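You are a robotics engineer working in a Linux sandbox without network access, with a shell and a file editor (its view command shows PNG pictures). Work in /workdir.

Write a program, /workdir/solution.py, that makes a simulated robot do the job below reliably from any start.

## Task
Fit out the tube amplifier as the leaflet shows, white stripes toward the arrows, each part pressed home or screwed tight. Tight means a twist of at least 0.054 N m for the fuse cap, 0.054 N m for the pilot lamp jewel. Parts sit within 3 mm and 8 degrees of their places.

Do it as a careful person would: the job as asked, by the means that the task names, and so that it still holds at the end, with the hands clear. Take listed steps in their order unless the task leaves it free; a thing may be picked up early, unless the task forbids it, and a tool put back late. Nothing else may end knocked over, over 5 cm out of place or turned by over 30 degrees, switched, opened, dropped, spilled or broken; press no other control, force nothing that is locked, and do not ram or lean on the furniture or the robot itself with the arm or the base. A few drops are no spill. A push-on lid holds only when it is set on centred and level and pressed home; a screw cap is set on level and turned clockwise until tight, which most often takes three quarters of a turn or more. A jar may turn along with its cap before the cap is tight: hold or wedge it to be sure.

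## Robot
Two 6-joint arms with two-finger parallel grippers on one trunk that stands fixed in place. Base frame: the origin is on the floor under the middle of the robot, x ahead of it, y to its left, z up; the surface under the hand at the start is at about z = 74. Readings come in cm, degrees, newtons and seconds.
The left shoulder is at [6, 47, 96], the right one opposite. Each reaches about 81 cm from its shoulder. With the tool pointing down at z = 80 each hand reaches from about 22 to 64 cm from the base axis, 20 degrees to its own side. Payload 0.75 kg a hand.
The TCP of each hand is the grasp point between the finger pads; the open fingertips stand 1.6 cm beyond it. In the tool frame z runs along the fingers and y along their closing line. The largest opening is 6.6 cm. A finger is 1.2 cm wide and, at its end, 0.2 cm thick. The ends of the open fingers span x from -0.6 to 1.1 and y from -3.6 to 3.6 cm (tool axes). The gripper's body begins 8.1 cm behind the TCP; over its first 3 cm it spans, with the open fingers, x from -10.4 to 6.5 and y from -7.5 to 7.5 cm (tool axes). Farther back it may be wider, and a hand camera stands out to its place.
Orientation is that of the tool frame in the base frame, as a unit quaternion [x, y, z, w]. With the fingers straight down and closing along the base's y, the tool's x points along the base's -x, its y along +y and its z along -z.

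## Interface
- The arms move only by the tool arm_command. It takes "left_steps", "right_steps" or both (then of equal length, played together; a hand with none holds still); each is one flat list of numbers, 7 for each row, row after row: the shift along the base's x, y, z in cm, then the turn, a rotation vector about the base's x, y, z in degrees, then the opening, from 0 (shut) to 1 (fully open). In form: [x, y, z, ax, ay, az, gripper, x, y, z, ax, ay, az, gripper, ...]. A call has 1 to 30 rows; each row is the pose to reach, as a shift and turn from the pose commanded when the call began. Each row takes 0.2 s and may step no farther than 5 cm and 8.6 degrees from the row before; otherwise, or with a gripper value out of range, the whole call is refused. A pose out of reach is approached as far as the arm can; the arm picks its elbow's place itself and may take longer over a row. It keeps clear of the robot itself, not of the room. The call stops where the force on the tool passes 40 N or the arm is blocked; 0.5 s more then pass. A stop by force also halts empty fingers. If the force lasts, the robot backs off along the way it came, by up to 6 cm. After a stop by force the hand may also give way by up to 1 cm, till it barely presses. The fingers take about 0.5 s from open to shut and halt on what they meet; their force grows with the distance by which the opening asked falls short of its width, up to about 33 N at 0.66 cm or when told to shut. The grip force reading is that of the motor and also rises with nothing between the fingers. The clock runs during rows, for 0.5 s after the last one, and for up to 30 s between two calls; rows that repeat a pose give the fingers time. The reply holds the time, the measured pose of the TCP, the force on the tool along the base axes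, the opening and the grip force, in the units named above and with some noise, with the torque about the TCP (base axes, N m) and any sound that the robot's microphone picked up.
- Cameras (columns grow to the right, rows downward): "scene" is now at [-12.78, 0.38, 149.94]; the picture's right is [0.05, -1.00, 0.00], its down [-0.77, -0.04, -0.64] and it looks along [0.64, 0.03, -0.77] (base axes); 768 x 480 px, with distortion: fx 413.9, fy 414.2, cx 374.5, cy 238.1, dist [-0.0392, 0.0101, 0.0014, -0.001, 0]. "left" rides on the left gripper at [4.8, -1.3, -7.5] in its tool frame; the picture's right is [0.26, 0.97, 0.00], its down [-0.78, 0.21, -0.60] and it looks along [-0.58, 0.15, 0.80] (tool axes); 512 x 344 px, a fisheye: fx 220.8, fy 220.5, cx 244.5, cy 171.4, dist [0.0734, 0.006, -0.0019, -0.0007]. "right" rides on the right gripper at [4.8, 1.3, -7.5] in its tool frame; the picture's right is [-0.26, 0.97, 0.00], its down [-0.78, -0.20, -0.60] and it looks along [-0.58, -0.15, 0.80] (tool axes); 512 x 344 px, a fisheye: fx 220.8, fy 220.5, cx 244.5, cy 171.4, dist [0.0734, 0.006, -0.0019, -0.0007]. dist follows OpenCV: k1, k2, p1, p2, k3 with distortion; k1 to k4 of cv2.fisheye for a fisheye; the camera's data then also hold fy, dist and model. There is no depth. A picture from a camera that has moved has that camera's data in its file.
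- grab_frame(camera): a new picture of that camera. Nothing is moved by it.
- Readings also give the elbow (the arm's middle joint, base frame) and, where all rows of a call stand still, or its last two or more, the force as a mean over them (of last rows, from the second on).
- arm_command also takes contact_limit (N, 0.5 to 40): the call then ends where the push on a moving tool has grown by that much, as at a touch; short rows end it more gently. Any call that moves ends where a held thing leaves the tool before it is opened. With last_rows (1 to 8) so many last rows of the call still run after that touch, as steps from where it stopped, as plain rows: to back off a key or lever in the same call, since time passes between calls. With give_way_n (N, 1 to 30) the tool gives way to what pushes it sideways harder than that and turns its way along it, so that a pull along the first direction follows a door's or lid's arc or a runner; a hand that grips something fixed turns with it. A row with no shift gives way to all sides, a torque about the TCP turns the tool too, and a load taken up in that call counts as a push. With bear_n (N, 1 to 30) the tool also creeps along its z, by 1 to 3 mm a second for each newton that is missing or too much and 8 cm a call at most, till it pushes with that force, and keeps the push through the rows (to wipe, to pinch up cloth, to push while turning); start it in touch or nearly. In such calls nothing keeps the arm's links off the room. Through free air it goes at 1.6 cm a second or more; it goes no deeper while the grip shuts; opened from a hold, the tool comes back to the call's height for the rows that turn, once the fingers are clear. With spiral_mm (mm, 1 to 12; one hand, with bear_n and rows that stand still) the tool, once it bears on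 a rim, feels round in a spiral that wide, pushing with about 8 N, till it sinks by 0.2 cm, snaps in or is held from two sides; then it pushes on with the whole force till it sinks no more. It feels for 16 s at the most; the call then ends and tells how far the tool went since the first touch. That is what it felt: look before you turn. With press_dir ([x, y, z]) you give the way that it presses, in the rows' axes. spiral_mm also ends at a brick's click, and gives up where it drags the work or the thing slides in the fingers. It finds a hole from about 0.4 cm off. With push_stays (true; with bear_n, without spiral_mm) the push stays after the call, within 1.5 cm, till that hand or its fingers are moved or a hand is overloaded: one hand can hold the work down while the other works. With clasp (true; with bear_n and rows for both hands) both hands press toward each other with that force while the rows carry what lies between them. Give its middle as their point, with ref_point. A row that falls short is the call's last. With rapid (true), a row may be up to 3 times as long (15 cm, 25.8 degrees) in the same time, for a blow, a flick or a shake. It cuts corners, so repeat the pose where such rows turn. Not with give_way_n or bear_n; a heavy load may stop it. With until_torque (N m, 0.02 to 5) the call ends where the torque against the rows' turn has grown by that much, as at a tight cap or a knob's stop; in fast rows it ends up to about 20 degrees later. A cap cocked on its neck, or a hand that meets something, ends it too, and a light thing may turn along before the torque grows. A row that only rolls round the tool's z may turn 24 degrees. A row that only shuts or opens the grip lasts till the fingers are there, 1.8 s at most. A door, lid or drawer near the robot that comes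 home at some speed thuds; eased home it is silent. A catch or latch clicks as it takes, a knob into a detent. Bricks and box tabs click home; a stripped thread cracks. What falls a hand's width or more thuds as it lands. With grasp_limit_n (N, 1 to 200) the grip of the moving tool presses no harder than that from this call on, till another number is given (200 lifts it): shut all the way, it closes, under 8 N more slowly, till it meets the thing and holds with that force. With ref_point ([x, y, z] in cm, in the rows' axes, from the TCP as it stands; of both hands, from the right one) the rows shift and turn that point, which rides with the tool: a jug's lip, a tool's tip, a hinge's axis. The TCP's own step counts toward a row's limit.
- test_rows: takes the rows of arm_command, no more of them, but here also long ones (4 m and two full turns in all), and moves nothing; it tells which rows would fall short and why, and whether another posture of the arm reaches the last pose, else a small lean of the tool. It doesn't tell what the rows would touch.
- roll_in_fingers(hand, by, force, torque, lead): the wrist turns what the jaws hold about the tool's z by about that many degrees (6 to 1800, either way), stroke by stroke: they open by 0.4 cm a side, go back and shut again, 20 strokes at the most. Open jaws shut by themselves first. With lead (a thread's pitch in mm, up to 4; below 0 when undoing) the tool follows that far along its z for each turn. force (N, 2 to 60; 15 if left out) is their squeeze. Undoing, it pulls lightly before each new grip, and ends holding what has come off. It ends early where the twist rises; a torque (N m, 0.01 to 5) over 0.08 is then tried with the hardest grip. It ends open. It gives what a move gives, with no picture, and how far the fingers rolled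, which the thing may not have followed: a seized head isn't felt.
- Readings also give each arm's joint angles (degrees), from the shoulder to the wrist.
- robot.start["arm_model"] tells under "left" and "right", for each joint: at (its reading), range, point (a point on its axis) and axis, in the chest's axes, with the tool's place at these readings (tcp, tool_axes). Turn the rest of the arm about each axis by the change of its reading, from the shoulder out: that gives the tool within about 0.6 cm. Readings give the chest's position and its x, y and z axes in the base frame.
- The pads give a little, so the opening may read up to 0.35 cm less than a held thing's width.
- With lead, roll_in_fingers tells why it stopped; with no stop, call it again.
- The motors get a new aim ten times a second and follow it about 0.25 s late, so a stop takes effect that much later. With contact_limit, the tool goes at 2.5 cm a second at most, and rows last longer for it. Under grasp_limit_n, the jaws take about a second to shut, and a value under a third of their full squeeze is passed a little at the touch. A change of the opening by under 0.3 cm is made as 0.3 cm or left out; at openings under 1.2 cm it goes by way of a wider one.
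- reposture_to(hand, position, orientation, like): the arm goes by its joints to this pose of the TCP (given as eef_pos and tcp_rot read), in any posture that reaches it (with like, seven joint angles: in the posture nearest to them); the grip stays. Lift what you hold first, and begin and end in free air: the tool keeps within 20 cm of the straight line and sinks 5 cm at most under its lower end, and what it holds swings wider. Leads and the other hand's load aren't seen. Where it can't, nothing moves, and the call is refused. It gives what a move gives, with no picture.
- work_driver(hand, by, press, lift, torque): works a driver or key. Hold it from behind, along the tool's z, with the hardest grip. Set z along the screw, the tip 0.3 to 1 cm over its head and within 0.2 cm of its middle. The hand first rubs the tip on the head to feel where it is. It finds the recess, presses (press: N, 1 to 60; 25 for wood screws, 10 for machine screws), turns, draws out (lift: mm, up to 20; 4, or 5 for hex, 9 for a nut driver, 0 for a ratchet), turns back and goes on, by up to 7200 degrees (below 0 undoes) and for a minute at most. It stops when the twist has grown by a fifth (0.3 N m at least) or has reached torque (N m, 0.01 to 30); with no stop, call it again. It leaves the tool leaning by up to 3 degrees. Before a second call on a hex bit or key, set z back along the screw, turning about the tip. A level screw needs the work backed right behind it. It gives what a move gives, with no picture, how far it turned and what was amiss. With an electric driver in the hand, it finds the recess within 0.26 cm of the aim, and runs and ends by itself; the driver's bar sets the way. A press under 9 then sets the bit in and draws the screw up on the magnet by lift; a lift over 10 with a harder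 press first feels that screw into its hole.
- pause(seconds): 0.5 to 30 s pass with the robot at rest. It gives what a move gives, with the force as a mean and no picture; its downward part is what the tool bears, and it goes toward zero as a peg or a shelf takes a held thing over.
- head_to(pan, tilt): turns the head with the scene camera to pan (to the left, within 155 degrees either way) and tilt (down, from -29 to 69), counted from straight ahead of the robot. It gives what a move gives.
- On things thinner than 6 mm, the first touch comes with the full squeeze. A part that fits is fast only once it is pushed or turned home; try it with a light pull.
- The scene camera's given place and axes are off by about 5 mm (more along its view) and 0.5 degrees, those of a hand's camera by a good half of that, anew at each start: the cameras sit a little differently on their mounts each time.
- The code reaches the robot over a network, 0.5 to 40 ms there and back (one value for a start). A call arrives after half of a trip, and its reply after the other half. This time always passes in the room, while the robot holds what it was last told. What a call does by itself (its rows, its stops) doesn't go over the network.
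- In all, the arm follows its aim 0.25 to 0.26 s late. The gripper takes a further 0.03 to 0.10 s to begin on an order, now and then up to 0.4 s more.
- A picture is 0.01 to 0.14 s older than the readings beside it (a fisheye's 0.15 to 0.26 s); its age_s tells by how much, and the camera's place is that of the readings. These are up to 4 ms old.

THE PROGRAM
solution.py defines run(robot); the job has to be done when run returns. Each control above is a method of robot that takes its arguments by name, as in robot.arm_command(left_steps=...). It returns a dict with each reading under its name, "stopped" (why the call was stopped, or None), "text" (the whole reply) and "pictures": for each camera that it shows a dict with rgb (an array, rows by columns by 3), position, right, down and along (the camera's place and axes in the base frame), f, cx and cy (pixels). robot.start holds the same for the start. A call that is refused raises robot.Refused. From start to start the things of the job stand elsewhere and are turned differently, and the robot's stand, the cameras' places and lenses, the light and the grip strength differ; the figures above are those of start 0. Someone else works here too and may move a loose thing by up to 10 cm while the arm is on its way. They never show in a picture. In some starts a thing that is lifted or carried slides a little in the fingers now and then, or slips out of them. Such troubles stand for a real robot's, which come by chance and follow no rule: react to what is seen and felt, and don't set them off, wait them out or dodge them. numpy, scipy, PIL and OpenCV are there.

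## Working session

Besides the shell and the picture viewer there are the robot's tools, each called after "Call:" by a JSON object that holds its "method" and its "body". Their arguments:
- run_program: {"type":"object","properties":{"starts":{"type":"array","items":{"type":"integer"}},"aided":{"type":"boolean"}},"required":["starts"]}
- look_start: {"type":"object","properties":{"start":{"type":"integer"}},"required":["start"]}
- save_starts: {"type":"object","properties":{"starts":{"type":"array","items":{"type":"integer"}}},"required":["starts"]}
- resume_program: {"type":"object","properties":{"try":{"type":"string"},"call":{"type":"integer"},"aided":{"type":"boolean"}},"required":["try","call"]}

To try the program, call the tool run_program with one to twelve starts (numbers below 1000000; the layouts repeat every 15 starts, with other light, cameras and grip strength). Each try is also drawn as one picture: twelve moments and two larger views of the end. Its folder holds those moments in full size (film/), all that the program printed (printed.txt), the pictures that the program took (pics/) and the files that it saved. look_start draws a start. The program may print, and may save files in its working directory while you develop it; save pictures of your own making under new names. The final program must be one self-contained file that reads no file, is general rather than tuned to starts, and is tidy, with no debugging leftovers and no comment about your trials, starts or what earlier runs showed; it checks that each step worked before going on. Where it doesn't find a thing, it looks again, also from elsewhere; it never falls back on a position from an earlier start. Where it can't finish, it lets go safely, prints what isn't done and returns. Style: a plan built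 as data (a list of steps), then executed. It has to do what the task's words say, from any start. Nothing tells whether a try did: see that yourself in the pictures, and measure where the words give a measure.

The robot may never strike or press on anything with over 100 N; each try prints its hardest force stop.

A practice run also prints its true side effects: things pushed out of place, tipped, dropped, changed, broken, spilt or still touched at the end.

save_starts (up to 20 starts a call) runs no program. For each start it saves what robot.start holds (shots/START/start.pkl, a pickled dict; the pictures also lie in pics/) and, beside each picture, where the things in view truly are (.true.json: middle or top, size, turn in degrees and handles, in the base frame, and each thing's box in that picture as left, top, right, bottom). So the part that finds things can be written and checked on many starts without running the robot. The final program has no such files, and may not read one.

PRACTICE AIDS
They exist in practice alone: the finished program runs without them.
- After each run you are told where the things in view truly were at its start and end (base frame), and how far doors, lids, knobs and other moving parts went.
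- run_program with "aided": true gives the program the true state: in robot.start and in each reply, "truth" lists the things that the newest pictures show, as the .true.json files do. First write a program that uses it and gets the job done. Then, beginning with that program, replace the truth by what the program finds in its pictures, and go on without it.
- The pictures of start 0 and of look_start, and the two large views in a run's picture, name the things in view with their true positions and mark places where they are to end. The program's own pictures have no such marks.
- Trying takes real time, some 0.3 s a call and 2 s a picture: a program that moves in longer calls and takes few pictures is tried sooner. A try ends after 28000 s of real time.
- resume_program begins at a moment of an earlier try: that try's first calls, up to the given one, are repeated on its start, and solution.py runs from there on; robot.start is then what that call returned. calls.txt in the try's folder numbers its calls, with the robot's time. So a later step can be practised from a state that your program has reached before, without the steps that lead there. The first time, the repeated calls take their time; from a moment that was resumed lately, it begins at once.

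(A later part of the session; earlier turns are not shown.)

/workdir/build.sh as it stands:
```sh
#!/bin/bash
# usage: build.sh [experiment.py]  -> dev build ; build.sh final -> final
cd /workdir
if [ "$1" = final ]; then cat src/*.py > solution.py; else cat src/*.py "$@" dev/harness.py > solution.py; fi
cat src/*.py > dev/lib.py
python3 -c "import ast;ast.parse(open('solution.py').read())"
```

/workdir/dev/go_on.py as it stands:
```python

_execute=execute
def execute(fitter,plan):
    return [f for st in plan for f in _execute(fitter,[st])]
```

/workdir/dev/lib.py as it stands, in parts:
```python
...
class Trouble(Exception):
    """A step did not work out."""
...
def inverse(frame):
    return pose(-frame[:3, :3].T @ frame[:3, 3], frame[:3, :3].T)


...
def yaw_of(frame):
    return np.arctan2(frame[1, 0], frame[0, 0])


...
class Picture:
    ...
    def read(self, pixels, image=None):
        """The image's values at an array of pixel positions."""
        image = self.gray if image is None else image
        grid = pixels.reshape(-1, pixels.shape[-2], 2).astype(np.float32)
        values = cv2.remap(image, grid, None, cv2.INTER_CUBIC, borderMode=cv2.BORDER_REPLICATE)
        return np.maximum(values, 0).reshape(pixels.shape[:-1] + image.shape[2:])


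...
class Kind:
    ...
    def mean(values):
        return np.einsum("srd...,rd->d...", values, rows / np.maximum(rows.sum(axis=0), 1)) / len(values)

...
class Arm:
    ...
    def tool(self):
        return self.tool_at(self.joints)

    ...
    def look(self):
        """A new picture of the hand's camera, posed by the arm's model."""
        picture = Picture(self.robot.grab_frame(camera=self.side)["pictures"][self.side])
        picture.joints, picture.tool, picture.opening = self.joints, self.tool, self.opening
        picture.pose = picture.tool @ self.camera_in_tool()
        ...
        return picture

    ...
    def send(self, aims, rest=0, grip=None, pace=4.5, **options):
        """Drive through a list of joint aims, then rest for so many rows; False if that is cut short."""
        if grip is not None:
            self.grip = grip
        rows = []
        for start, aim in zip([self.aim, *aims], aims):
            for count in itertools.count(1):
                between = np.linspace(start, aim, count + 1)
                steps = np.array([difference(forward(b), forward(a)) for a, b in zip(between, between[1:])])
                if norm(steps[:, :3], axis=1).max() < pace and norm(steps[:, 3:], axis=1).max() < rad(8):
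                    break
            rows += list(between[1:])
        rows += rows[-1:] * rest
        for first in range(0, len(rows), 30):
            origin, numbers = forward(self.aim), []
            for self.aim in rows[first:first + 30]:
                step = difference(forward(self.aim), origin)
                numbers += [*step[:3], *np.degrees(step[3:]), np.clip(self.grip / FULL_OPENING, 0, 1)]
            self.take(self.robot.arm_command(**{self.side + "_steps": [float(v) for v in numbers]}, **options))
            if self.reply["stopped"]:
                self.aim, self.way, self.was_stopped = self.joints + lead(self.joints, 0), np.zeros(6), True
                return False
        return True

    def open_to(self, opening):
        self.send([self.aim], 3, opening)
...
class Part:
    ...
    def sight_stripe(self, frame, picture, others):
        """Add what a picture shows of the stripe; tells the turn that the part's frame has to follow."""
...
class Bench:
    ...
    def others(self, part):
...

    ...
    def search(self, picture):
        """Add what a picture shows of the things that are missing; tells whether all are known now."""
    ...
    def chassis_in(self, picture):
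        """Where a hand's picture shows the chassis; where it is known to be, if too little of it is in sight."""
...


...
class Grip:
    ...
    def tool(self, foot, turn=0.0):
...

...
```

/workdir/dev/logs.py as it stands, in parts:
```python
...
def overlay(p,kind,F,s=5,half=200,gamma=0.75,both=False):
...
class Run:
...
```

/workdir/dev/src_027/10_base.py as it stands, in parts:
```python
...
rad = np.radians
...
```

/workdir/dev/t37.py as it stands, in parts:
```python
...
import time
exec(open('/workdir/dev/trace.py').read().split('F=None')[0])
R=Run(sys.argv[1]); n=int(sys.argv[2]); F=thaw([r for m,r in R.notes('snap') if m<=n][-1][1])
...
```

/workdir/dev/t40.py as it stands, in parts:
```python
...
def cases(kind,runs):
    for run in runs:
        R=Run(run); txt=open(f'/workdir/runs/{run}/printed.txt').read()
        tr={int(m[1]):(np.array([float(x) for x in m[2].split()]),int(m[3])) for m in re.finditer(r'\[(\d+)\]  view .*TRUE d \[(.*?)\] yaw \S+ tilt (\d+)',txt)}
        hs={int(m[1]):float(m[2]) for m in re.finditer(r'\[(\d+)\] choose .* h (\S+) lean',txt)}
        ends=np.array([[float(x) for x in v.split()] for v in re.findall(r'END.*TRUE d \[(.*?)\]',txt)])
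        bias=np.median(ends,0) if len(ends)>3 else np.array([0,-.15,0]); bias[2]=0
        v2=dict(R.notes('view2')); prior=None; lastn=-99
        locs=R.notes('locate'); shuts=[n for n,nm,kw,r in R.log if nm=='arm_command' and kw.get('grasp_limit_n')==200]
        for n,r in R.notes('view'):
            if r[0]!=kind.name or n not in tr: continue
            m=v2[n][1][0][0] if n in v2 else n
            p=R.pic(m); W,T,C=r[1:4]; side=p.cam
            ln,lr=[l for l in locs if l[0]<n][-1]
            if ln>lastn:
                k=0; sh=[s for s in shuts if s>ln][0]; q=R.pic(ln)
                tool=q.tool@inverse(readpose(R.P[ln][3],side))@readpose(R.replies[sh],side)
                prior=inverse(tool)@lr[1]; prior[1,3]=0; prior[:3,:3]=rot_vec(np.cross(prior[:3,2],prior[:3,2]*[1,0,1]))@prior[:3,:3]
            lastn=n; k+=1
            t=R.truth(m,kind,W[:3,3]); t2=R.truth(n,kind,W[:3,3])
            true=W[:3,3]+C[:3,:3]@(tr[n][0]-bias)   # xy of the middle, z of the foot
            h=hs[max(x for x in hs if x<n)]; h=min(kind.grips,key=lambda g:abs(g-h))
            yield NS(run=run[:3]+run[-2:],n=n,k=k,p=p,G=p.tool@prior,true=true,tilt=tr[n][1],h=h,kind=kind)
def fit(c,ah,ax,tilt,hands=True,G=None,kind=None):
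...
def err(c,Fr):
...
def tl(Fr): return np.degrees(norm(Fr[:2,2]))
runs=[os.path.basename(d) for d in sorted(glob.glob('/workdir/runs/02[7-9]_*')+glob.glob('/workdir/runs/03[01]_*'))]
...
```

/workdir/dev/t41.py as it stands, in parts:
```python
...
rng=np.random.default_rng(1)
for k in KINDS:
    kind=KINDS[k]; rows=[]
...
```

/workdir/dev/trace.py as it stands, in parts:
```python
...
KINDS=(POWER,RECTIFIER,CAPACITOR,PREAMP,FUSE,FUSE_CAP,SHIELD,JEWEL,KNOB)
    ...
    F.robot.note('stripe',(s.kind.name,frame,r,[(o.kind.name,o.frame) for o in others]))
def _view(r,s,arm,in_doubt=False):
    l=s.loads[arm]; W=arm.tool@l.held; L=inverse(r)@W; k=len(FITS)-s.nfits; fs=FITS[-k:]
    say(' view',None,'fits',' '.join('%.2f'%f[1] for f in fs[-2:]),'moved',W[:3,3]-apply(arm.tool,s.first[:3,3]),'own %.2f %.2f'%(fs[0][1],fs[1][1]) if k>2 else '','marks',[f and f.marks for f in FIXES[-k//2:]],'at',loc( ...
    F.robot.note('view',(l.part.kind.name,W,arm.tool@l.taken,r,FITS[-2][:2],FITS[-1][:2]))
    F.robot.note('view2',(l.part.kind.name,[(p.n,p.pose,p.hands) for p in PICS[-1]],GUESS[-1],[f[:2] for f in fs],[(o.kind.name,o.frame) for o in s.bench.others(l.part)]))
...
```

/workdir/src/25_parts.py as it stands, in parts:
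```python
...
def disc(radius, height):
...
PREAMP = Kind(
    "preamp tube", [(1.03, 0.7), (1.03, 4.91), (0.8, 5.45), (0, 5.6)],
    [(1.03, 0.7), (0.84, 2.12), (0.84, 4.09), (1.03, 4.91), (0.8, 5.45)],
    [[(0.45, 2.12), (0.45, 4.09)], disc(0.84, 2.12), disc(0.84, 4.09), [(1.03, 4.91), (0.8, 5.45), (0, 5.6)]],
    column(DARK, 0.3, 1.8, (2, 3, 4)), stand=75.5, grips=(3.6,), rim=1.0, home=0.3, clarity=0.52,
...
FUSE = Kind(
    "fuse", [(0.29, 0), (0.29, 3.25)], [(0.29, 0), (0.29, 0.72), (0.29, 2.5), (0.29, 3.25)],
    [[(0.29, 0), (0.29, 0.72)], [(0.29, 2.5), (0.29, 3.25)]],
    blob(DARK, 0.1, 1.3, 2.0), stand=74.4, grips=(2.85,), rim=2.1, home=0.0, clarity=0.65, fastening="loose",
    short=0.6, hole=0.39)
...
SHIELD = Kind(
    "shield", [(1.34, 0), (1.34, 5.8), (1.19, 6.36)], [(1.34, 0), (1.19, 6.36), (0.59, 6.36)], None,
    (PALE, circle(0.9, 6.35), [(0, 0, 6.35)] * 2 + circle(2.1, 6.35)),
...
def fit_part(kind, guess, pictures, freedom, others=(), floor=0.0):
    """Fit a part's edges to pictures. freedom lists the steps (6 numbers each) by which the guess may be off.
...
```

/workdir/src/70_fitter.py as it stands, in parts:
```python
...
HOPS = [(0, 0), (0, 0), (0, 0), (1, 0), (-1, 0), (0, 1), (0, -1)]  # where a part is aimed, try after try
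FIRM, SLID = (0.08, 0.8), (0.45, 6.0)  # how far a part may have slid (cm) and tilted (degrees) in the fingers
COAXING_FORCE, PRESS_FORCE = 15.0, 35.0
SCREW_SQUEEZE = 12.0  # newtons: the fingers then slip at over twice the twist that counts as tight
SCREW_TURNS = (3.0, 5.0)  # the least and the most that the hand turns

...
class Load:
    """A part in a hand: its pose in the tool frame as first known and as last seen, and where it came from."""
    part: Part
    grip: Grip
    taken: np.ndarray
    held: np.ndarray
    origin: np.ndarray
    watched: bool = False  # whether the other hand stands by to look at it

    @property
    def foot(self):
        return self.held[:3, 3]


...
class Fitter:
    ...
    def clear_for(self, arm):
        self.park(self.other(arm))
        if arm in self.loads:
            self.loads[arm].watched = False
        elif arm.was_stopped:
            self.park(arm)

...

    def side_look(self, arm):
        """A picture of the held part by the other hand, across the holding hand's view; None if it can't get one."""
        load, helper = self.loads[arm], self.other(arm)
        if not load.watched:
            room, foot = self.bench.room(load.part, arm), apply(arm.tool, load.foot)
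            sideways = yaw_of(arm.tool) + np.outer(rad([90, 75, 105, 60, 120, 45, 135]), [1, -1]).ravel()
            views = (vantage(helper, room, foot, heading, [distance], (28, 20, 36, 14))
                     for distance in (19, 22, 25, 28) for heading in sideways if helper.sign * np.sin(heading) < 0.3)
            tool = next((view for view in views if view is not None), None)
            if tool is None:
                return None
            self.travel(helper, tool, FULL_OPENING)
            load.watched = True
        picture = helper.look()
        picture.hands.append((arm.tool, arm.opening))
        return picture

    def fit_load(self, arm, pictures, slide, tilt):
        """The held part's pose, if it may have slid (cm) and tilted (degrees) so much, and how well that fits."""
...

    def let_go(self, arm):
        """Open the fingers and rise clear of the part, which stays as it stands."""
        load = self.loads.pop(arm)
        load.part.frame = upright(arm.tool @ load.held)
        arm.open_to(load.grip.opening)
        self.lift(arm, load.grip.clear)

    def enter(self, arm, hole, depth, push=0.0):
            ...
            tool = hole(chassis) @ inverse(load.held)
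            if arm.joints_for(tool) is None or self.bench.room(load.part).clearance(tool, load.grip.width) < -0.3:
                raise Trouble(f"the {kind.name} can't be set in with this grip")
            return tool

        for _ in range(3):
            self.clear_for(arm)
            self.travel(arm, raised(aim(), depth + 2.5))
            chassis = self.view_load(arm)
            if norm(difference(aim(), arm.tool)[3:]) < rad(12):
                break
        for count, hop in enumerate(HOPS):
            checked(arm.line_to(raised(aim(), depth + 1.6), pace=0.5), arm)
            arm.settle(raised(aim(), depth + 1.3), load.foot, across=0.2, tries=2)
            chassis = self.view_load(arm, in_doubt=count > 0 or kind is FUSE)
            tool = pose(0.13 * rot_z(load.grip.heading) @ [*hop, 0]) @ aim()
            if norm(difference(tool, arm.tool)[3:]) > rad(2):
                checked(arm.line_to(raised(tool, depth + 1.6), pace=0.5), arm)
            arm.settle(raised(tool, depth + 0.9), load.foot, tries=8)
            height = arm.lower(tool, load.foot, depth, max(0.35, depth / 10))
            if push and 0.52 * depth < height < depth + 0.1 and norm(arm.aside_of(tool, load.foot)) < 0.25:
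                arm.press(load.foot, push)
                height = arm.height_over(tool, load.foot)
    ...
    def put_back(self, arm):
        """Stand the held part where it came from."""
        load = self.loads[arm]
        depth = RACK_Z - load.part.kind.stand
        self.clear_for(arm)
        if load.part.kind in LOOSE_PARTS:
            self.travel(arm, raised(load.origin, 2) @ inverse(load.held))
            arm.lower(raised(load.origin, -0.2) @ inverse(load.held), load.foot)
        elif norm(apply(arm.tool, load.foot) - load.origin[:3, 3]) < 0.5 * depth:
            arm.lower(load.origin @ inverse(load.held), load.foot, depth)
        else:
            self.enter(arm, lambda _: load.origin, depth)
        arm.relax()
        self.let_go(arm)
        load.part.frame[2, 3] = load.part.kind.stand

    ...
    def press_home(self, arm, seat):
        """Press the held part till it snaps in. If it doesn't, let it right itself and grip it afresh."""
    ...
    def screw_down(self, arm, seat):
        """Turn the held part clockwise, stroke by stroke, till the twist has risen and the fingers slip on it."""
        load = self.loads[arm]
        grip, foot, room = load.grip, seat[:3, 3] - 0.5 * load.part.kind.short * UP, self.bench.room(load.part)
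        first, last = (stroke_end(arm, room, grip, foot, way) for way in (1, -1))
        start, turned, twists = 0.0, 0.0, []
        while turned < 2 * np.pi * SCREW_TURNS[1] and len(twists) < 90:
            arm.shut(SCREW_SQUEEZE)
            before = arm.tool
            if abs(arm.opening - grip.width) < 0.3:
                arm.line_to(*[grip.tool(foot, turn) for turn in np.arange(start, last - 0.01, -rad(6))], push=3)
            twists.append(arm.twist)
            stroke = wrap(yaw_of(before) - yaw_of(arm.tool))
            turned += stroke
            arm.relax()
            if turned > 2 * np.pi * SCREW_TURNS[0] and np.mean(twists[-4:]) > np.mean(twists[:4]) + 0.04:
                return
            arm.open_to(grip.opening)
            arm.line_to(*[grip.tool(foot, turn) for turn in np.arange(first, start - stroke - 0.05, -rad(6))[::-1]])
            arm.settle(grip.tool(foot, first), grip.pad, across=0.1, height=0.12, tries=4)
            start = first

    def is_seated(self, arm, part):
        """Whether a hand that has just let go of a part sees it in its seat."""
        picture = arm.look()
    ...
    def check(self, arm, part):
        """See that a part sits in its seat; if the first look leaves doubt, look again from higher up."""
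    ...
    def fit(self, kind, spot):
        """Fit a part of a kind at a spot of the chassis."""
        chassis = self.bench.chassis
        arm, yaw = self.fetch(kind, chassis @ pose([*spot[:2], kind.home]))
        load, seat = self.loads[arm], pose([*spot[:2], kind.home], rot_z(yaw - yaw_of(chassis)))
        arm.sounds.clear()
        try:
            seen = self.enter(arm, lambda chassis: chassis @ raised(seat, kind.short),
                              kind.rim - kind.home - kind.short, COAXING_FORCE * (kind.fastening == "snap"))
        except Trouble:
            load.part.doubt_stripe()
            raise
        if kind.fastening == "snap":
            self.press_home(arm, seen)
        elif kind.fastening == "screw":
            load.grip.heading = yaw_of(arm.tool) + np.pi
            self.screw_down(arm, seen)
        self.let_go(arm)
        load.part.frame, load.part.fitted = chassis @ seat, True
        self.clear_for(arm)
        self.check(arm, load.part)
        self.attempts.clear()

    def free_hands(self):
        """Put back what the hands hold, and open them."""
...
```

```bash
cd /workdir/dev; sed -i 's/^for k in KINDS:$/for k in ["shield","jewel","knob"]:/' t41.py; python3 t41.py; grep -A12 "===== fuse cap" ../runs/027_start61/printed.txt | cut -c1-220; python3 - <<'E'
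from logs import *
R=Run('027_start61'); print([t['name'] for t in R.log[0][3]['truth']])
print(sorted({t['name'] for r in R.replies.values() for t in r.get('truth',[])}))
E
```

```text
shield 40 scores [0.74 0.74 0.74 0.62 0.74] gain45 -0.00/0.01 gain20 0.00/0.01 max 0.01
    err prior 0.13/0.32 firm 0.17/0.26 slid45 0.17/0.26 slid20 0.17/0.26 | perturbed 0.15/0.45 firm 0.17/0.34 slid 0.18/0.26 chosen 0.17/0.25 tilt err ['0.31/0.50', '0.32/0.55', '0.32/0.52', '0.47/3.02', '0.33/0.55']
[467] ===== fuse cap (5.8, -4.4)
[469] choose right [ 50.24 -22.72  74.  ] cost 8.1 h 1.8 lean 24 head 150 turn -132  
[472]  locate 1 True 0.65 [ 50.42 -22.89] 
[475]  locate 1 True 0.63 [ 50.44 -22.9 ] 
[475]  locate 2 True 0.63 [ 50.43 -22.89] 
[477]  lower h 0.06 off [0.32 0.12] rot [ 0.4 -0.9 -0.1] F [-10.2, -4.4, 3.2]
[479]  took opening 1.92 of 2.00 pad off [ 0.11  0.03 -0.05]
[483]  view None fits 0.72 0.73 moved [ 0.05  0.07 -0.05] marks 21 [-0.03  0.01  0.01] at [ 5.78 -4.34  4.48] yaw -42.0 tilt [0.8 0.5] 
[485]  view None fits 0.70 0.73 moved [ 0.    0.04 -0.03] marks 23 [-0.04  0.05  0.01] at [ 5.87 -4.55  3.24] yaw -42.2 tilt [-0.4  0.3] 
[490]  lower h 0.03 off [-0.02 -0.04] rot [-0.6  0.3 -0.6] F [-11.2, -12.1, 5.7]
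[492]   stroke head -24 twist 0.042 open 1.96 pad off [-0.11  0.04  0.06] 
[497]   stroke head -24 twist 0.059 open 1.96 pad off [-0.03  0.02 -0.03] 
[503]   stroke head -24 twist -0.002 open 2.00 pad off [ 0.08 -0.04  0.1 ] 
['amplifier chassis', 'power tube', 'power tube', 'power tube', 'power tube', 'rectifier tube', 'plug-in capacitor', 'plug-in capacitor', 'preamp tube', 'tube shield', 'control knob', 'preamp tube', 'tube shield', 'control knob', 'preamp tube', 'tube shield']
['amplifier chassis', 'control knob', 'glass fuse', 'plug-in capacitor', 'power tube', 'preamp tube', 'rectifier tube', 'tube shield']Traceback (most recent call last):
  File "/workdir/dev/t41.py", line 18, in <module>
    print(k,len(r),'scores',r[:,:5].mean(0),'gain45 %s gain20 %s'%(q(r[:,1]-r[:,0]),q(r[:,2]-r[:,0])),'max',(r[:,2]-r[:,0]).max().round(2))
                            ~^^^^^^
IndexError: too many indices for array: array is 1-dimensional, but 2 were indexed
```

```bash
cd /workdir/dev; cat > t42.py <<'E'
from t40 import *
for k in ['shield','knob','power tube','preamp tube','capacitor']:
    kind=KINDS[k]; E=[]; ims=[]
    for c in cases(kind,runs[:8]):
        if c.k!=2: continue
        F,s=fit(c,.08,.08,.8); E.append(np.r_[err(c,c.G),err(c,F),s])
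        if k=='shield' and len(ims)<6: ims.append(overlay(c.p,kind,F,3,220,both=True))
    E=np.array(E); print(k,len(E),E.mean(0),E.std(0))
    if ims: cv2.imwrite('/workdir/v/a.png',np.vstack([np.hstack(ims[i:i+2]) for i in (0,2,4)]))
E
python3 t42.py; cat shape.py
```

```text
shield 22 [-0.03 -0.13  0.05 -0.04 -0.16  0.04  0.75] [0.04 0.09 0.04 0.04 0.05 0.04 0.03]
knob 18 [-0.01 -0.02  0.02 -0.01 -0.01  0.02  0.59] [0.07 0.06 0.04 0.07 0.05 0.03 0.07]
power tube 31 [-0.01 -0.03  0.05  0.01 -0.04  0.11  0.52] [0.06 0.07 0.09 0.05 0.06 0.08 0.05]
preamp tube 24 [-0.02 -0.11  0.03 -0.02 -0.1   0.04  0.5 ] [0.04 0.06 0.04 0.04 0.05 0.04 0.06]
capacitor 17 [0.   0.   0.04 0.01 0.01 0.09 0.64] [0.06 0.1  0.06 0.06 0.09 0.07 0.05]
from sh import *
from sv import *
def K(name,hull,rings,solids=None,stand=74): return Kind(name,hull,rings,solids,stand)
def disc(r,z): return [(r,z-.03),(r,z)]
def mk(k,p):
    if k=='power':
        rb,zb,rg,zg,rd,r2,z2,rm,m1,m2=p
        return K(k,[(rb,1.4),(rb,zb),(rg,zb),(rg,zg),(r2,z2),(0,10.9)],[(rb,1.4),(rb,zb),(rd,zg),(r2,z2),(rm,m1),(rm,m2)],[[(rb,1.4),(rb,zb)],[(.65,m1),(.65,m2)],disc(rm,m1),disc(rm,m2),[(rd,zg),(r2,z2),(0,10.9)]],74.8)
    if k=='rect':
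        rb,zb,r0,r1,z1,rn,zg,rd,r2,z2,rm,m1,m2=p
        return K(k,[(rb,1.4),(rb,zb),(r0,zb),(r1,z1),(2.1,8.5),(rn,10.2),(rn,zg),(r2,z2),(0,12.4)],[(rb,1.4),(rb,zb),(rd,zg),(r2,z2),(rm,m1),(rm,m2)],[[(rb,1.4),(rb,zb)],[(1.05,m1),(1.05,m2)],disc(rm,m2),[(rd,zg),(r2,z2),(0,12.4)]],74.8)
    if k=='cap':
        rb,zb,rc,zc=p
        return K(k,[(rb,1.4),(rb,zb),(rc,zb),(rc,zc),(0,8.9)],[(rb,1.4),(rc,zb),(rc,zc)],None,74.8)
    if k=='pre':
        rg,zg,rd,r2,z2,rm,m1,m2=p
        return K(k,[(rg,.7),(rg,zg),(r2,z2),(0,5.6)],[(rg,.7),(rd,zg),(r2,z2),(rm,m1),(rm,m2)],[[(.45,m1),(.45,m2)],disc(rm,m1),disc(rm,m2),[(rd,zg),(r2,z2),(0,5.6)]],75.5)
    if k=='shield':
        r,z,rt,rh,zh=p
        return K(k,[(r,0),(r,z),(rt,zh)],[(r,0),(rt,zh),(rh,zh)])
    if k=='fuse':
        r,z,zt=p
        return K(k,[(r,1.8),(r,zt)],[(r,z),(r,zt)],None,74.4)
    if k=='jewel':
        r,z,rd,zd,r2,r3,zt=p
        return K(k,[(r,0),(r,z),(rd,zd),(r2,1.45),(r3,1.75),(0,zt)],[(r,0),(r,z),(rd,zd),(r2,1.45),(r3,1.75)])
    if k=='knob':
        r,z,r1,z1,r2,z2=p
        return K(k,[(r,0),(r,z),(r1,z1),(r2,z2)],[(r,0),(r,z),(r1,z1),(r2,z2)])
    if k=='fcap':
        r,z,r2,z2=p
        return K(k,[(r,0),(r,z),(r2,z2)],[(r,0),(r2,z2)])
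P0=dict(power=[1.6,3.4,1.5,9.8,1.4,.95,10.55,1.2,5,9],rect=[1.6,3.4,1.45,2.2,7.7,1.4,11.45,1.35,.95,12.15,1.2,5.8,9.85],cap=[1.6,3.1,1.7,8.78],pre=[1.03,4.8,.95,.7,5.35,.78,2.15,4.15],
 shield=[1.37,6.05,1.2,.63,6.3],fuse=[.3,2.5,3.2],jewel=[1.05,.85,.8,1.1,.68,.42,1.9],knob=[1.55,.3,1.2,.5,1.12,2.1],fcap=[.97,2.2,.87,2.4])
NAMES=dict(power='power',rect='rectifier',cap='capacitor',pre='preamp',shield='shield',fuse='glass fuse',knob='knob')
def observations():
    obs={k:[] for k in P0}; V=side_views(); allv=[p for v in V.values() for p in v]
    for k in P0:
        for xy in TH[k]:
            for p in allv: obs[k].append((p,np.array(xy)+[-.1,.15],.3))
    obs['fcap']=[(p,V['fcap'][1].point_at((131,122),75.2)[:2],.3) for p in V['fcap']+V['knob']]+[(p,np.array([47.15,-27]),.3) for p in V['fuse']+V['cap']]
    log=load('018_start4'); P=pictures('018_start4',log); arms,C,_=arms_of(log); obs['fcap']+=[(posed(P[n],arms),np.array([47.2,-26.95]),.2) for n in (3,16)]
    log=load('017_start4'); P=pictures('017_start4',log); obs['jewel']+=[(posed(P[n],arms),np.array([39.6,40.5]),.2) for n in (243,245)]
    for k,ns,xy in (('pre',(41,54),(51.45,30)),('shield',(95,101),(39.85,23.9)),('power',(154,162),(60.45,40.7)),('fuse',(207,214),(53.7,-32.9))): obs[k]+=[(posed(P[n],arms),np.array(xy),.2) for n in ns]
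    for r in RUNS:
        sc,hand,C,truth,arms=survey(r); c=[t for t in truth if 'chassis' in t['name']][0]
        for k in NAMES:
            for t in truth:
                if NAMES[k] in t['name']:
                    for s in hand:
                        for p in hand[s][-5:]: obs[k].append((p,np.array(t['centre'][:2])+.7*(C[:2,3]-c['centre'][:2]),.45))
    for k in obs:
        kind=mk(k,P0[k]); keep=[]
        for p,xy,sd in obs[k]:
            c=np.r_[xy,kind.stand+kind.height*.6]; d=norm(c-p.pose[:3,3])
            if d<(17 if k=='fuse' else 22) and p.inside(p.project(c),25) and not behind_fingers(p,c[None],*p.hands[0])[0]: keep.append((d,p,xy,sd))
        obs[k]=[o[1:] for o in sorted(keep,key=lambda o:o[0])[:70]]
    return obs
def refine(k,obs,iters=3):
    par=np.array(P0[k],float); n=len(par)
    for it in range(iters):
        kind=mk(k,par); H=np.eye(n)/.1**2; g=(np.array(P0[k])-par)/.1**2; scs=[]; fits=[]
        for p,xy,sd in obs:
            F,sc,cov=fit_part(kind,pose([*xy,kind.stand]),[p],np.diag([sd,sd,.08,0,0,0])[:3]); scs.append(sc); fits.append((p,F,sc))
            if sc<.25: continue
            eye=apply(inverse(F),p.pose[:3,3]); L=edges_of(kind,eye); W=apply(F,L)
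            ok=(p.inside(p.project(W),3)&~behind_fingers(p,W,*p.hands[0])).all(axis=1); px=p.project(W).mean(axis=1); J=[]
            for i in range(n):
                L2=edges_of(mk(k,par+1e-5*np.eye(n)[i]),eye)
                if L2.shape!=L.shape: break
                J.append((p.project(apply(F,L2)).mean(axis=1)-px)/1e-5)
            else:
                J+=[(p.project(W+1e-4*e).mean(axis=1)-px)/1e-4 for e in np.eye(3)]
                nrm,place,st=edge_evidence(p,W[ok],3); A=np.sum(np.array(J)[:,ok]*nrm,axis=2).T
                sh=st*np.exp(-.5*(place/1.1)**2); w=sh.sum(1)/(sh.sum(1)+.15)/.6**2; d=(sh*place).sum(1)/(sh.sum(1)+1e-9)
                h=(A.T*w)@A; b=A.T@(w*d); h[n:,n:]+=np.diag([1/sd**2,1/sd**2,1/.08**2]); b[-1]-=(F[2,3]-kind.stand)/.08**2; X=np.linalg.solve(h[n:,n:],h[n:,:n])
                H+=h[:n,:n]-h[:n,n:]@X; g+=b[:n]-X.T@b[n:]
        par=par+np.linalg.solve(H,g)
    print(k,len(obs),'score %.2f'%np.median(scs),np.round(par,3).tolist(),'sd',np.sqrt(np.diag(np.linalg.inv(H))).max().round(3),'dz %.2f'%np.median([F[2,3]-kind.stand for p,F,s in fits]))
    return par,fits
if __name__=='__main__':
    obs=observations(); ims=[]; out={}
    for k in P0:
        par,fits=refine(k,obs[k],5); out[k]=par
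        for p,F,sc in fits[1:4:2]: ims.append(overlay(p,mk(k,par),F,3 if k in('power','rect','cap') else 4 if k in ('pre','shield') else 6,170))
    mont(ims,6,'../v/a.png'); pickle.dump(out,open('shape.pkl','wb'))
```

View /workdir/v/a.png

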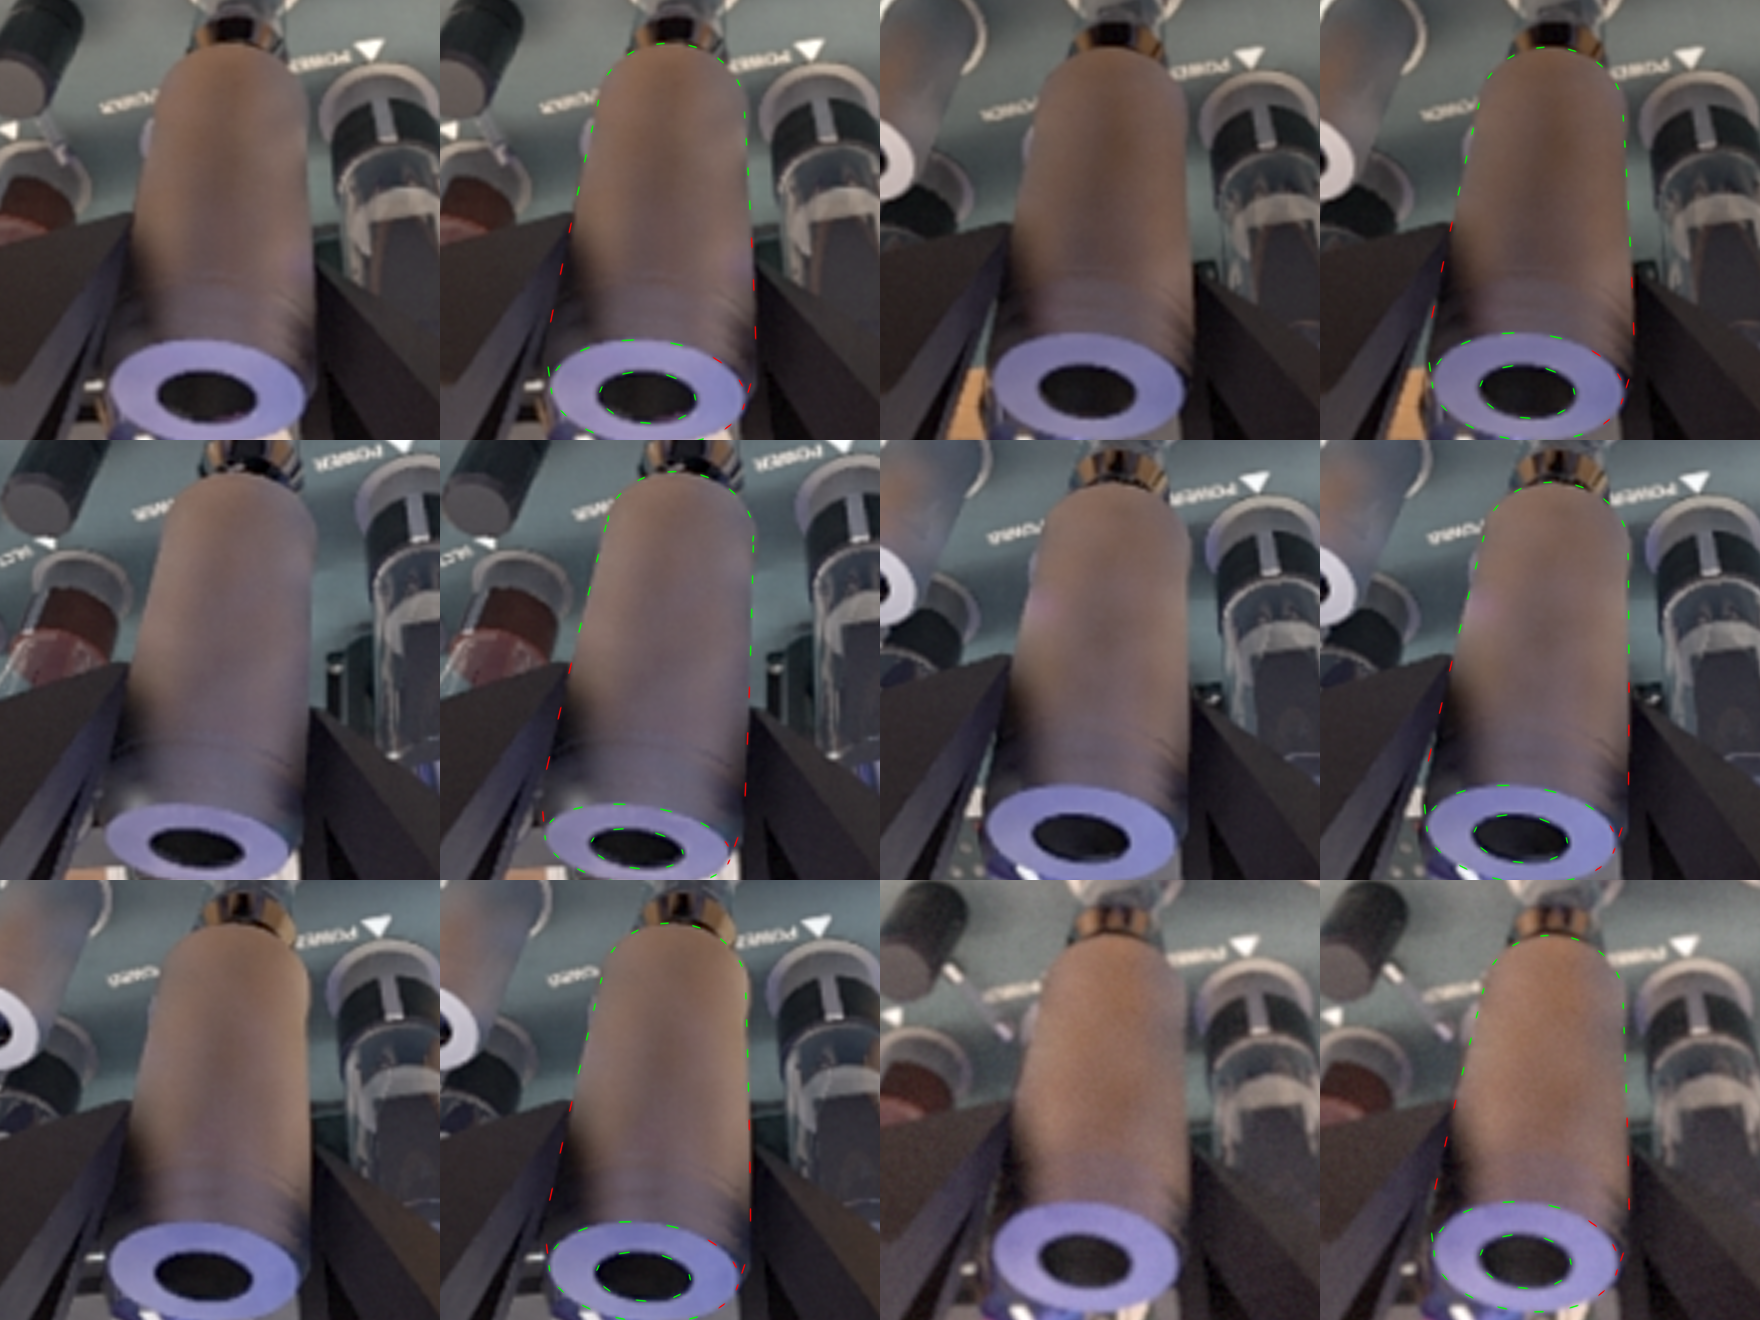

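```bash
cd /workdir/dev; cat > t42.py <<'E'
from t40 import *
import collections
E=collections.defaultdict(list)
for run in runs[:8]:
    t=open(f'/workdir/runs/{run}/printed.txt').read()
    ends=np.array([[float(x) for x in v.split()] for v in re.findall(r'END.*TRUE d \[(.*?)\]',t)]); b=np.median(ends,0); b[2]=0
    for blk in t.split('===== ')[1:]:
        m=re.search(r'END.*TRUE d \[(.*?)\]',blk)
        if m: E[blk.split('\n')[0]].append(np.array([float(x) for x in m[1].split()])-b)
for k,v in E.items(): print(k,len(v),np.median(v,0),np.std(v,0))
def scaled(k,s,sz=1):
    f=lambda L:[(r*s,z*sz) for r,z in L]
    return replace(k,hull=f(k.hull),rings=f(k.rings),solids=k.solids and [f(x) for x in k.solids])
for k in ['shield','preamp tube']:
  kind=KINDS[k]; cs=[c for c in cases(kind,runs[:8]) if c.k==2]
  for s,sz in [(1,1),(1.015,1),(1.025,1),(1.025,.99),(1.025,1.01),(1.04,1)]:
    E=[]
    for c in cs:
        F,sc=fit(c,.3,.3,.8,kind=scaled(kind,s,sz)); E.append(np.r_[err(c,F),sc,tl(F)])
    E=np.array(E); print(k,s,sz,len(E),E.mean(0),E.std(0))
E
python3 t42.py
```

```text
power tube (2.8999999999999986, 1.0) 8 [0. 0. 0.] [0.04 0.05 0.  ]
power tube (-2.9000000000000004, 1.0) 8 [0.01 0.   0.  ] [0.05 0.02 0.  ]
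power tube (-8.7, 1.0) 8 [-0.01  0.    0.  ] [0.04 0.04 0.  ]
power tube (-14.5, 1.0) 7 [0.01 0.   0.  ] [0.01 0.04 0.  ]
rectifier (8.7, 1.0) 8 [0. 0. 0.] [0.03 0.07 0.  ]
capacitor (14.5, 1.0) 8 [-0.02  0.06  0.  ] [0.04 0.1  0.  ]
capacitor (12.2, -4.4) 8 [-0.01  0.15  0.  ] [0.05 0.13 0.  ]
preamp tube (0.0, -4.4) 8 [ 0.   -0.01  0.  ] [0.04 0.02 0.  ]
preamp tube (-5.8, -4.4) 8 [0. 0. 0.] [0.03 0.03 0.  ]
preamp tube (-11.6, -4.4) 8 [0. 0. 0.] [0.02 0.03 0.  ]
shield (0.0, -4.4) 8 [ 0.   -0.01  0.  ] [0.02 0.02 0.  ]
shield (-5.8, -4.4) 8 [0. 0. 0.] [0.02 0.03 0.  ]
shield (-11.6, -4.4) 7 [0. 0. 0.] [0.02 0.03 0.  ]
knob (8.5, -8.8) 6 [-0.02 -0.01  0.  ] [0.03 0.05 0.  ]
knob (14.5, -8.8) 6 [-0.    0.02  0.  ] [0.04 0.11 0.  ]
fuse (5.8, -4.4) 7 [0. 0. 0.] [0.13 1.06 0.03]
knob (2.5, -8.8) 6 [-0.03  0.04  0.  ] [0.02 0.03 0.  ]
shield 1 1 22 [-0.04 -0.16  0.05  0.75  0.36] [0.04 0.04 0.04 0.03 0.16]
shield 1.015 1 22 [-0.03 -0.1   0.01  0.75  0.36] [0.04 0.04 0.03 0.04 0.19]
shield 1.025 1 22 [-0.02 -0.06 -0.03  0.75  0.41] [0.04 0.04 0.03 0.04 0.23]
shield 1.025 0.99 22 [-0.03 -0.09  0.05  0.74  0.56] [0.04 0.04 0.03 0.04 0.23]
shield 1.025 1.01 22 [-0.02 -0.03 -0.1   0.74  0.35] [0.04 0.04 0.03 0.04 0.18]
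shield 1.04 1 22 [-0.01 -0.   -0.07  0.74  0.61] [0.04 0.04 0.03 0.03 0.23]
preamp tube 1 1 24 [-0.02 -0.1   0.04  0.51  0.75] [0.04 0.07 0.07 0.06 0.38]
preamp tube 1.015 1 24 [-0.01 -0.06  0.02  0.5   0.7 ] [0.04 0.06 0.05 0.05 0.34]
preamp tube 1.025 1 24 [-0.01 -0.02 -0.01  0.5   0.76] [0.04 0.06 0.05 0.05 0.34]
preamp tube 1.025 0.99 24 [-0.01 -0.05  0.06  0.5   0.81] [0.04 0.06 0.05 0.06 0.4 ]
preamp tube 1.025 1.01 24 [-0.    0.01 -0.07  0.51  0.69] [0.04 0.06 0.05 0.05 0.35]
preamp tube 1.04 1 24 [ 0.    0.02 -0.03  0.5   0.88] [0.04 0.07 0.08 0.06 0.34]
```

```bash
cd /workdir; cp -r src dev/src_031; python3 - <<'E'
import re
def sub(f,a,b):
    s=open(f).read(); assert s.count(a)==1,(f,a,s.count(a)); open(f,'w').write(s.replace(a,b))
P='src/25_parts.py'
sub(P,'''[(1.03, 0.7), (1.03, 4.91), (0.8, 5.45), (0, 5.6)],
    [(1.03, 0.7), (0.84, 2.12), (0.84, 4.09), (1.03, 4.91), (0.8, 5.45)],
    [[(0.45, 2.12), (0.45, 4.09)], disc(0.84, 2.12), disc(0.84, 4.09), [(1.03, 4.91), (0.8, 5.45), (0, 5.6)]],''',
'''[(1.055, 0.7), (1.055, 4.91), (0.82, 5.45), (0, 5.6)],
    [(1.055, 0.7), (0.86, 2.12), (0.86, 4.09), (1.055, 4.91), (0.82, 5.45)],
    [[(0.45, 2.12), (0.45, 4.09)], disc(0.86, 2.12), disc(0.86, 4.09), [(1.055, 4.91), (0.82, 5.45), (0, 5.6)]],''')
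sub(P,'[(1.34, 0), (1.34, 5.8), (1.19, 6.36)], [(1.34, 0), (1.19, 6.36), (0.59, 6.36)]','[(1.38, 0), (1.38, 5.8), (1.22, 6.36)], [(1.38, 0), (1.22, 6.36), (0.61, 6.36)]')
F='src/70_fitter.py'
s=open(F).read()
a=s.index('    def side_look('); b=s.index('    def let_go(')
s=s[:a]+'''    def fit_load(self, arm, picture, ahead, along, tilt):
        """The held part's pose, if it may have slid (cm) and tilted (degrees) so much, and how well that fits."""
        load, across = self.loads[arm], arm.tool[:3, 1]
        guess = arm.tool @ load.taken
        axis = guess[:3, 2]
        onward, pivot = np.cross(across, axis), -load.grip.height * axis
        freedom = ([np.r_[shift, 0, 0, 0] for shift in (0.1 * across, ahead * onward, along * axis)]
                   + [np.r_[np.cross(turn, pivot), turn] for turn in (rad(tilt) * across, rad(0.7) * onward)])
        return fit_part(load.part.kind, guess, [picture], freedom, self.bench.others(load.part))[:2]

    def view_load(self, arm):
        """See how the part lies in the hand. Tells where the chassis is seen."""
        load, picture = self.loads[arm], arm.look()
        kind, chassis = load.part.kind, self.bench.chassis_in(picture)
        if kind is FUSE:
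            picture.hands = []  # the rough outline of the fingers would cover its upper cap
        frame, score = self.fit_load(arm, picture, *FIRM)
        slid, slid_score = self.fit_load(arm, picture, min(0.25, kind.radius / 3), *SLID)
        if slid_score > score + (0.1 if kind is FUSE else 0.06):
            frame, score = slid, slid_score
        if score < 0.22:
            raise Trouble(f"the {kind.name} is not to be seen in the hand")
        load.held = inverse(arm.tool) @ frame
        if kind.stripe:
            turn = load.part.sight_stripe(frame, picture, self.bench.others(load.part))
            load.taken, load.held, load.origin = load.taken @ turn, load.held @ turn, load.origin @ turn
        return chassis

'''+s[b:]
open(F,'w').write(s)
sub(F,'FIRM, SLID = (0.08, 0.8), (0.45, 6.0)  # how far a part may have slid (cm) and tilted (degrees) in the fingers',
 'FIRM, SLID = (0.08, 0.08, 0.8), (0.45, 6.0)  # how far a part may have slid (cm) and tilted (degrees) in the fingers')
sub(F,'''    watched: bool = False  # whether the other hand stands by to look at it
''','')
sub(F,'''        if arm in self.loads:
            self.loads[arm].watched = False
        elif arm.was_stopped:
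''','''        if arm.was_stopped and arm not in self.loads:
''')
sub(F,'for count, hop in enumerate(HOPS):','for hop in HOPS:')
sub(F,'self.view_load(arm, in_doubt=count > 0 or kind is FUSE)','self.view_load(arm)')
T='dev/trace.py'
sub(T,'''def _view(r,s,arm,in_doubt=False):''','def _view(r,s,arm):')
E
for r in 60 61 64 70; do python3 - <<E
import re
t=open('/workdir/runs/027_start$r/printed.txt').read()
for b in t.split('===== ')[1:]:
    s=re.findall(r'stroke head (\S+) twist (\S+) open (\S+)',b)
    if s: print($r,b[:8],len(s),' '.join('%d'%(1000*float(x[1])) for x in s))
E
done
```

```text
60 fuse cap 37 -4 49 11 13 8 -44 -9 -53 6 1 32 -11 -22 1 20 13 14 26 41 23 -20 -26 34 47 59 54 33 79 16 46 108 26 67 56 22 38 140
60 jewel (- 9 3 -11 -32 -31 -74 -13 25 72 77
61 fuse cap 26 42 59 -2 35 41 -31 47 33 -13 53 74 31 -7 0 -12 77 67 15 70 61 97 102 96 107 112 108
61 jewel (- 9 -21 -41 -34 -21 -32 47 52 81 112
64 fuse cap 18 51 65 51 32 38 36 63 37 85 69 140 93 194 56 71 189 5 210
64 jewel (- 9 -78 -38 -12 -42 -44 130 59 62 148
70 fuse cap 23 27 -22 -32 36 -33 -30 4 -26 5 2 -24 49 -59 47 105 101 121 92 69 88 145 94 87
70 jewel (- 10 -60 -49 -39 -31 -14 -35 112 27 66 10
```

```bash
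cd /workdir; python3 - <<'E'
def sub(f,a,b):
    s=open(f).read(); assert s.count(a)==1,(f,a,s.count(a)); open(f,'w').write(s.replace(a,b))
F='src/70_fitter.py'
sub(F,'SCREW_TURNS = (3.0, 5.0)','SCREW_TURNS = (3.5, 7.0)')
sub(F,'''        """Turn the held part clockwise, stroke by stroke, till the twist has risen and the fingers slip on it."""''',
'''        """Turn the held part clockwise, stroke by stroke, till the fingers slip on it; False if no twist builds up."""''')
sub(F,'len(twists) < 90','len(twists) < 150')
sub(F,'''+ 0.04:
                return
''','''+ 0.04:
                return True
''')
sub(F,'''            start = first

''','''            start = first
        return False

''')
sub(F,'''        if kind.fastening == "snap":
            self.press_home(arm, seen)
        elif kind.fastening == "screw":
            load.grip.heading = yaw_of(arm.tool) + np.pi
            self.screw_down(arm, seen)
''','''        if kind.fastening == "snap":
            self.press_home(arm, seen)
        slack = kind.fastening == "screw" and not self.screw_down(arm, seen)
''')
sub(F,'''        load = self.loads[arm]
        grip, foot, room =''','''        load = self.loads[arm]
        load.grip.heading = yaw_of(arm.tool) + np.pi
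        grip, foot, room =''')
sub(F,'''        self.check(arm, load.part)
''','''        self.check(arm, load.part)
        if slack:
            raise Trouble(f"the {kind.name} does not get tight")
''')
E
./build.sh dev/trace.py dev/go_on.py
```

```text
(no output)
```

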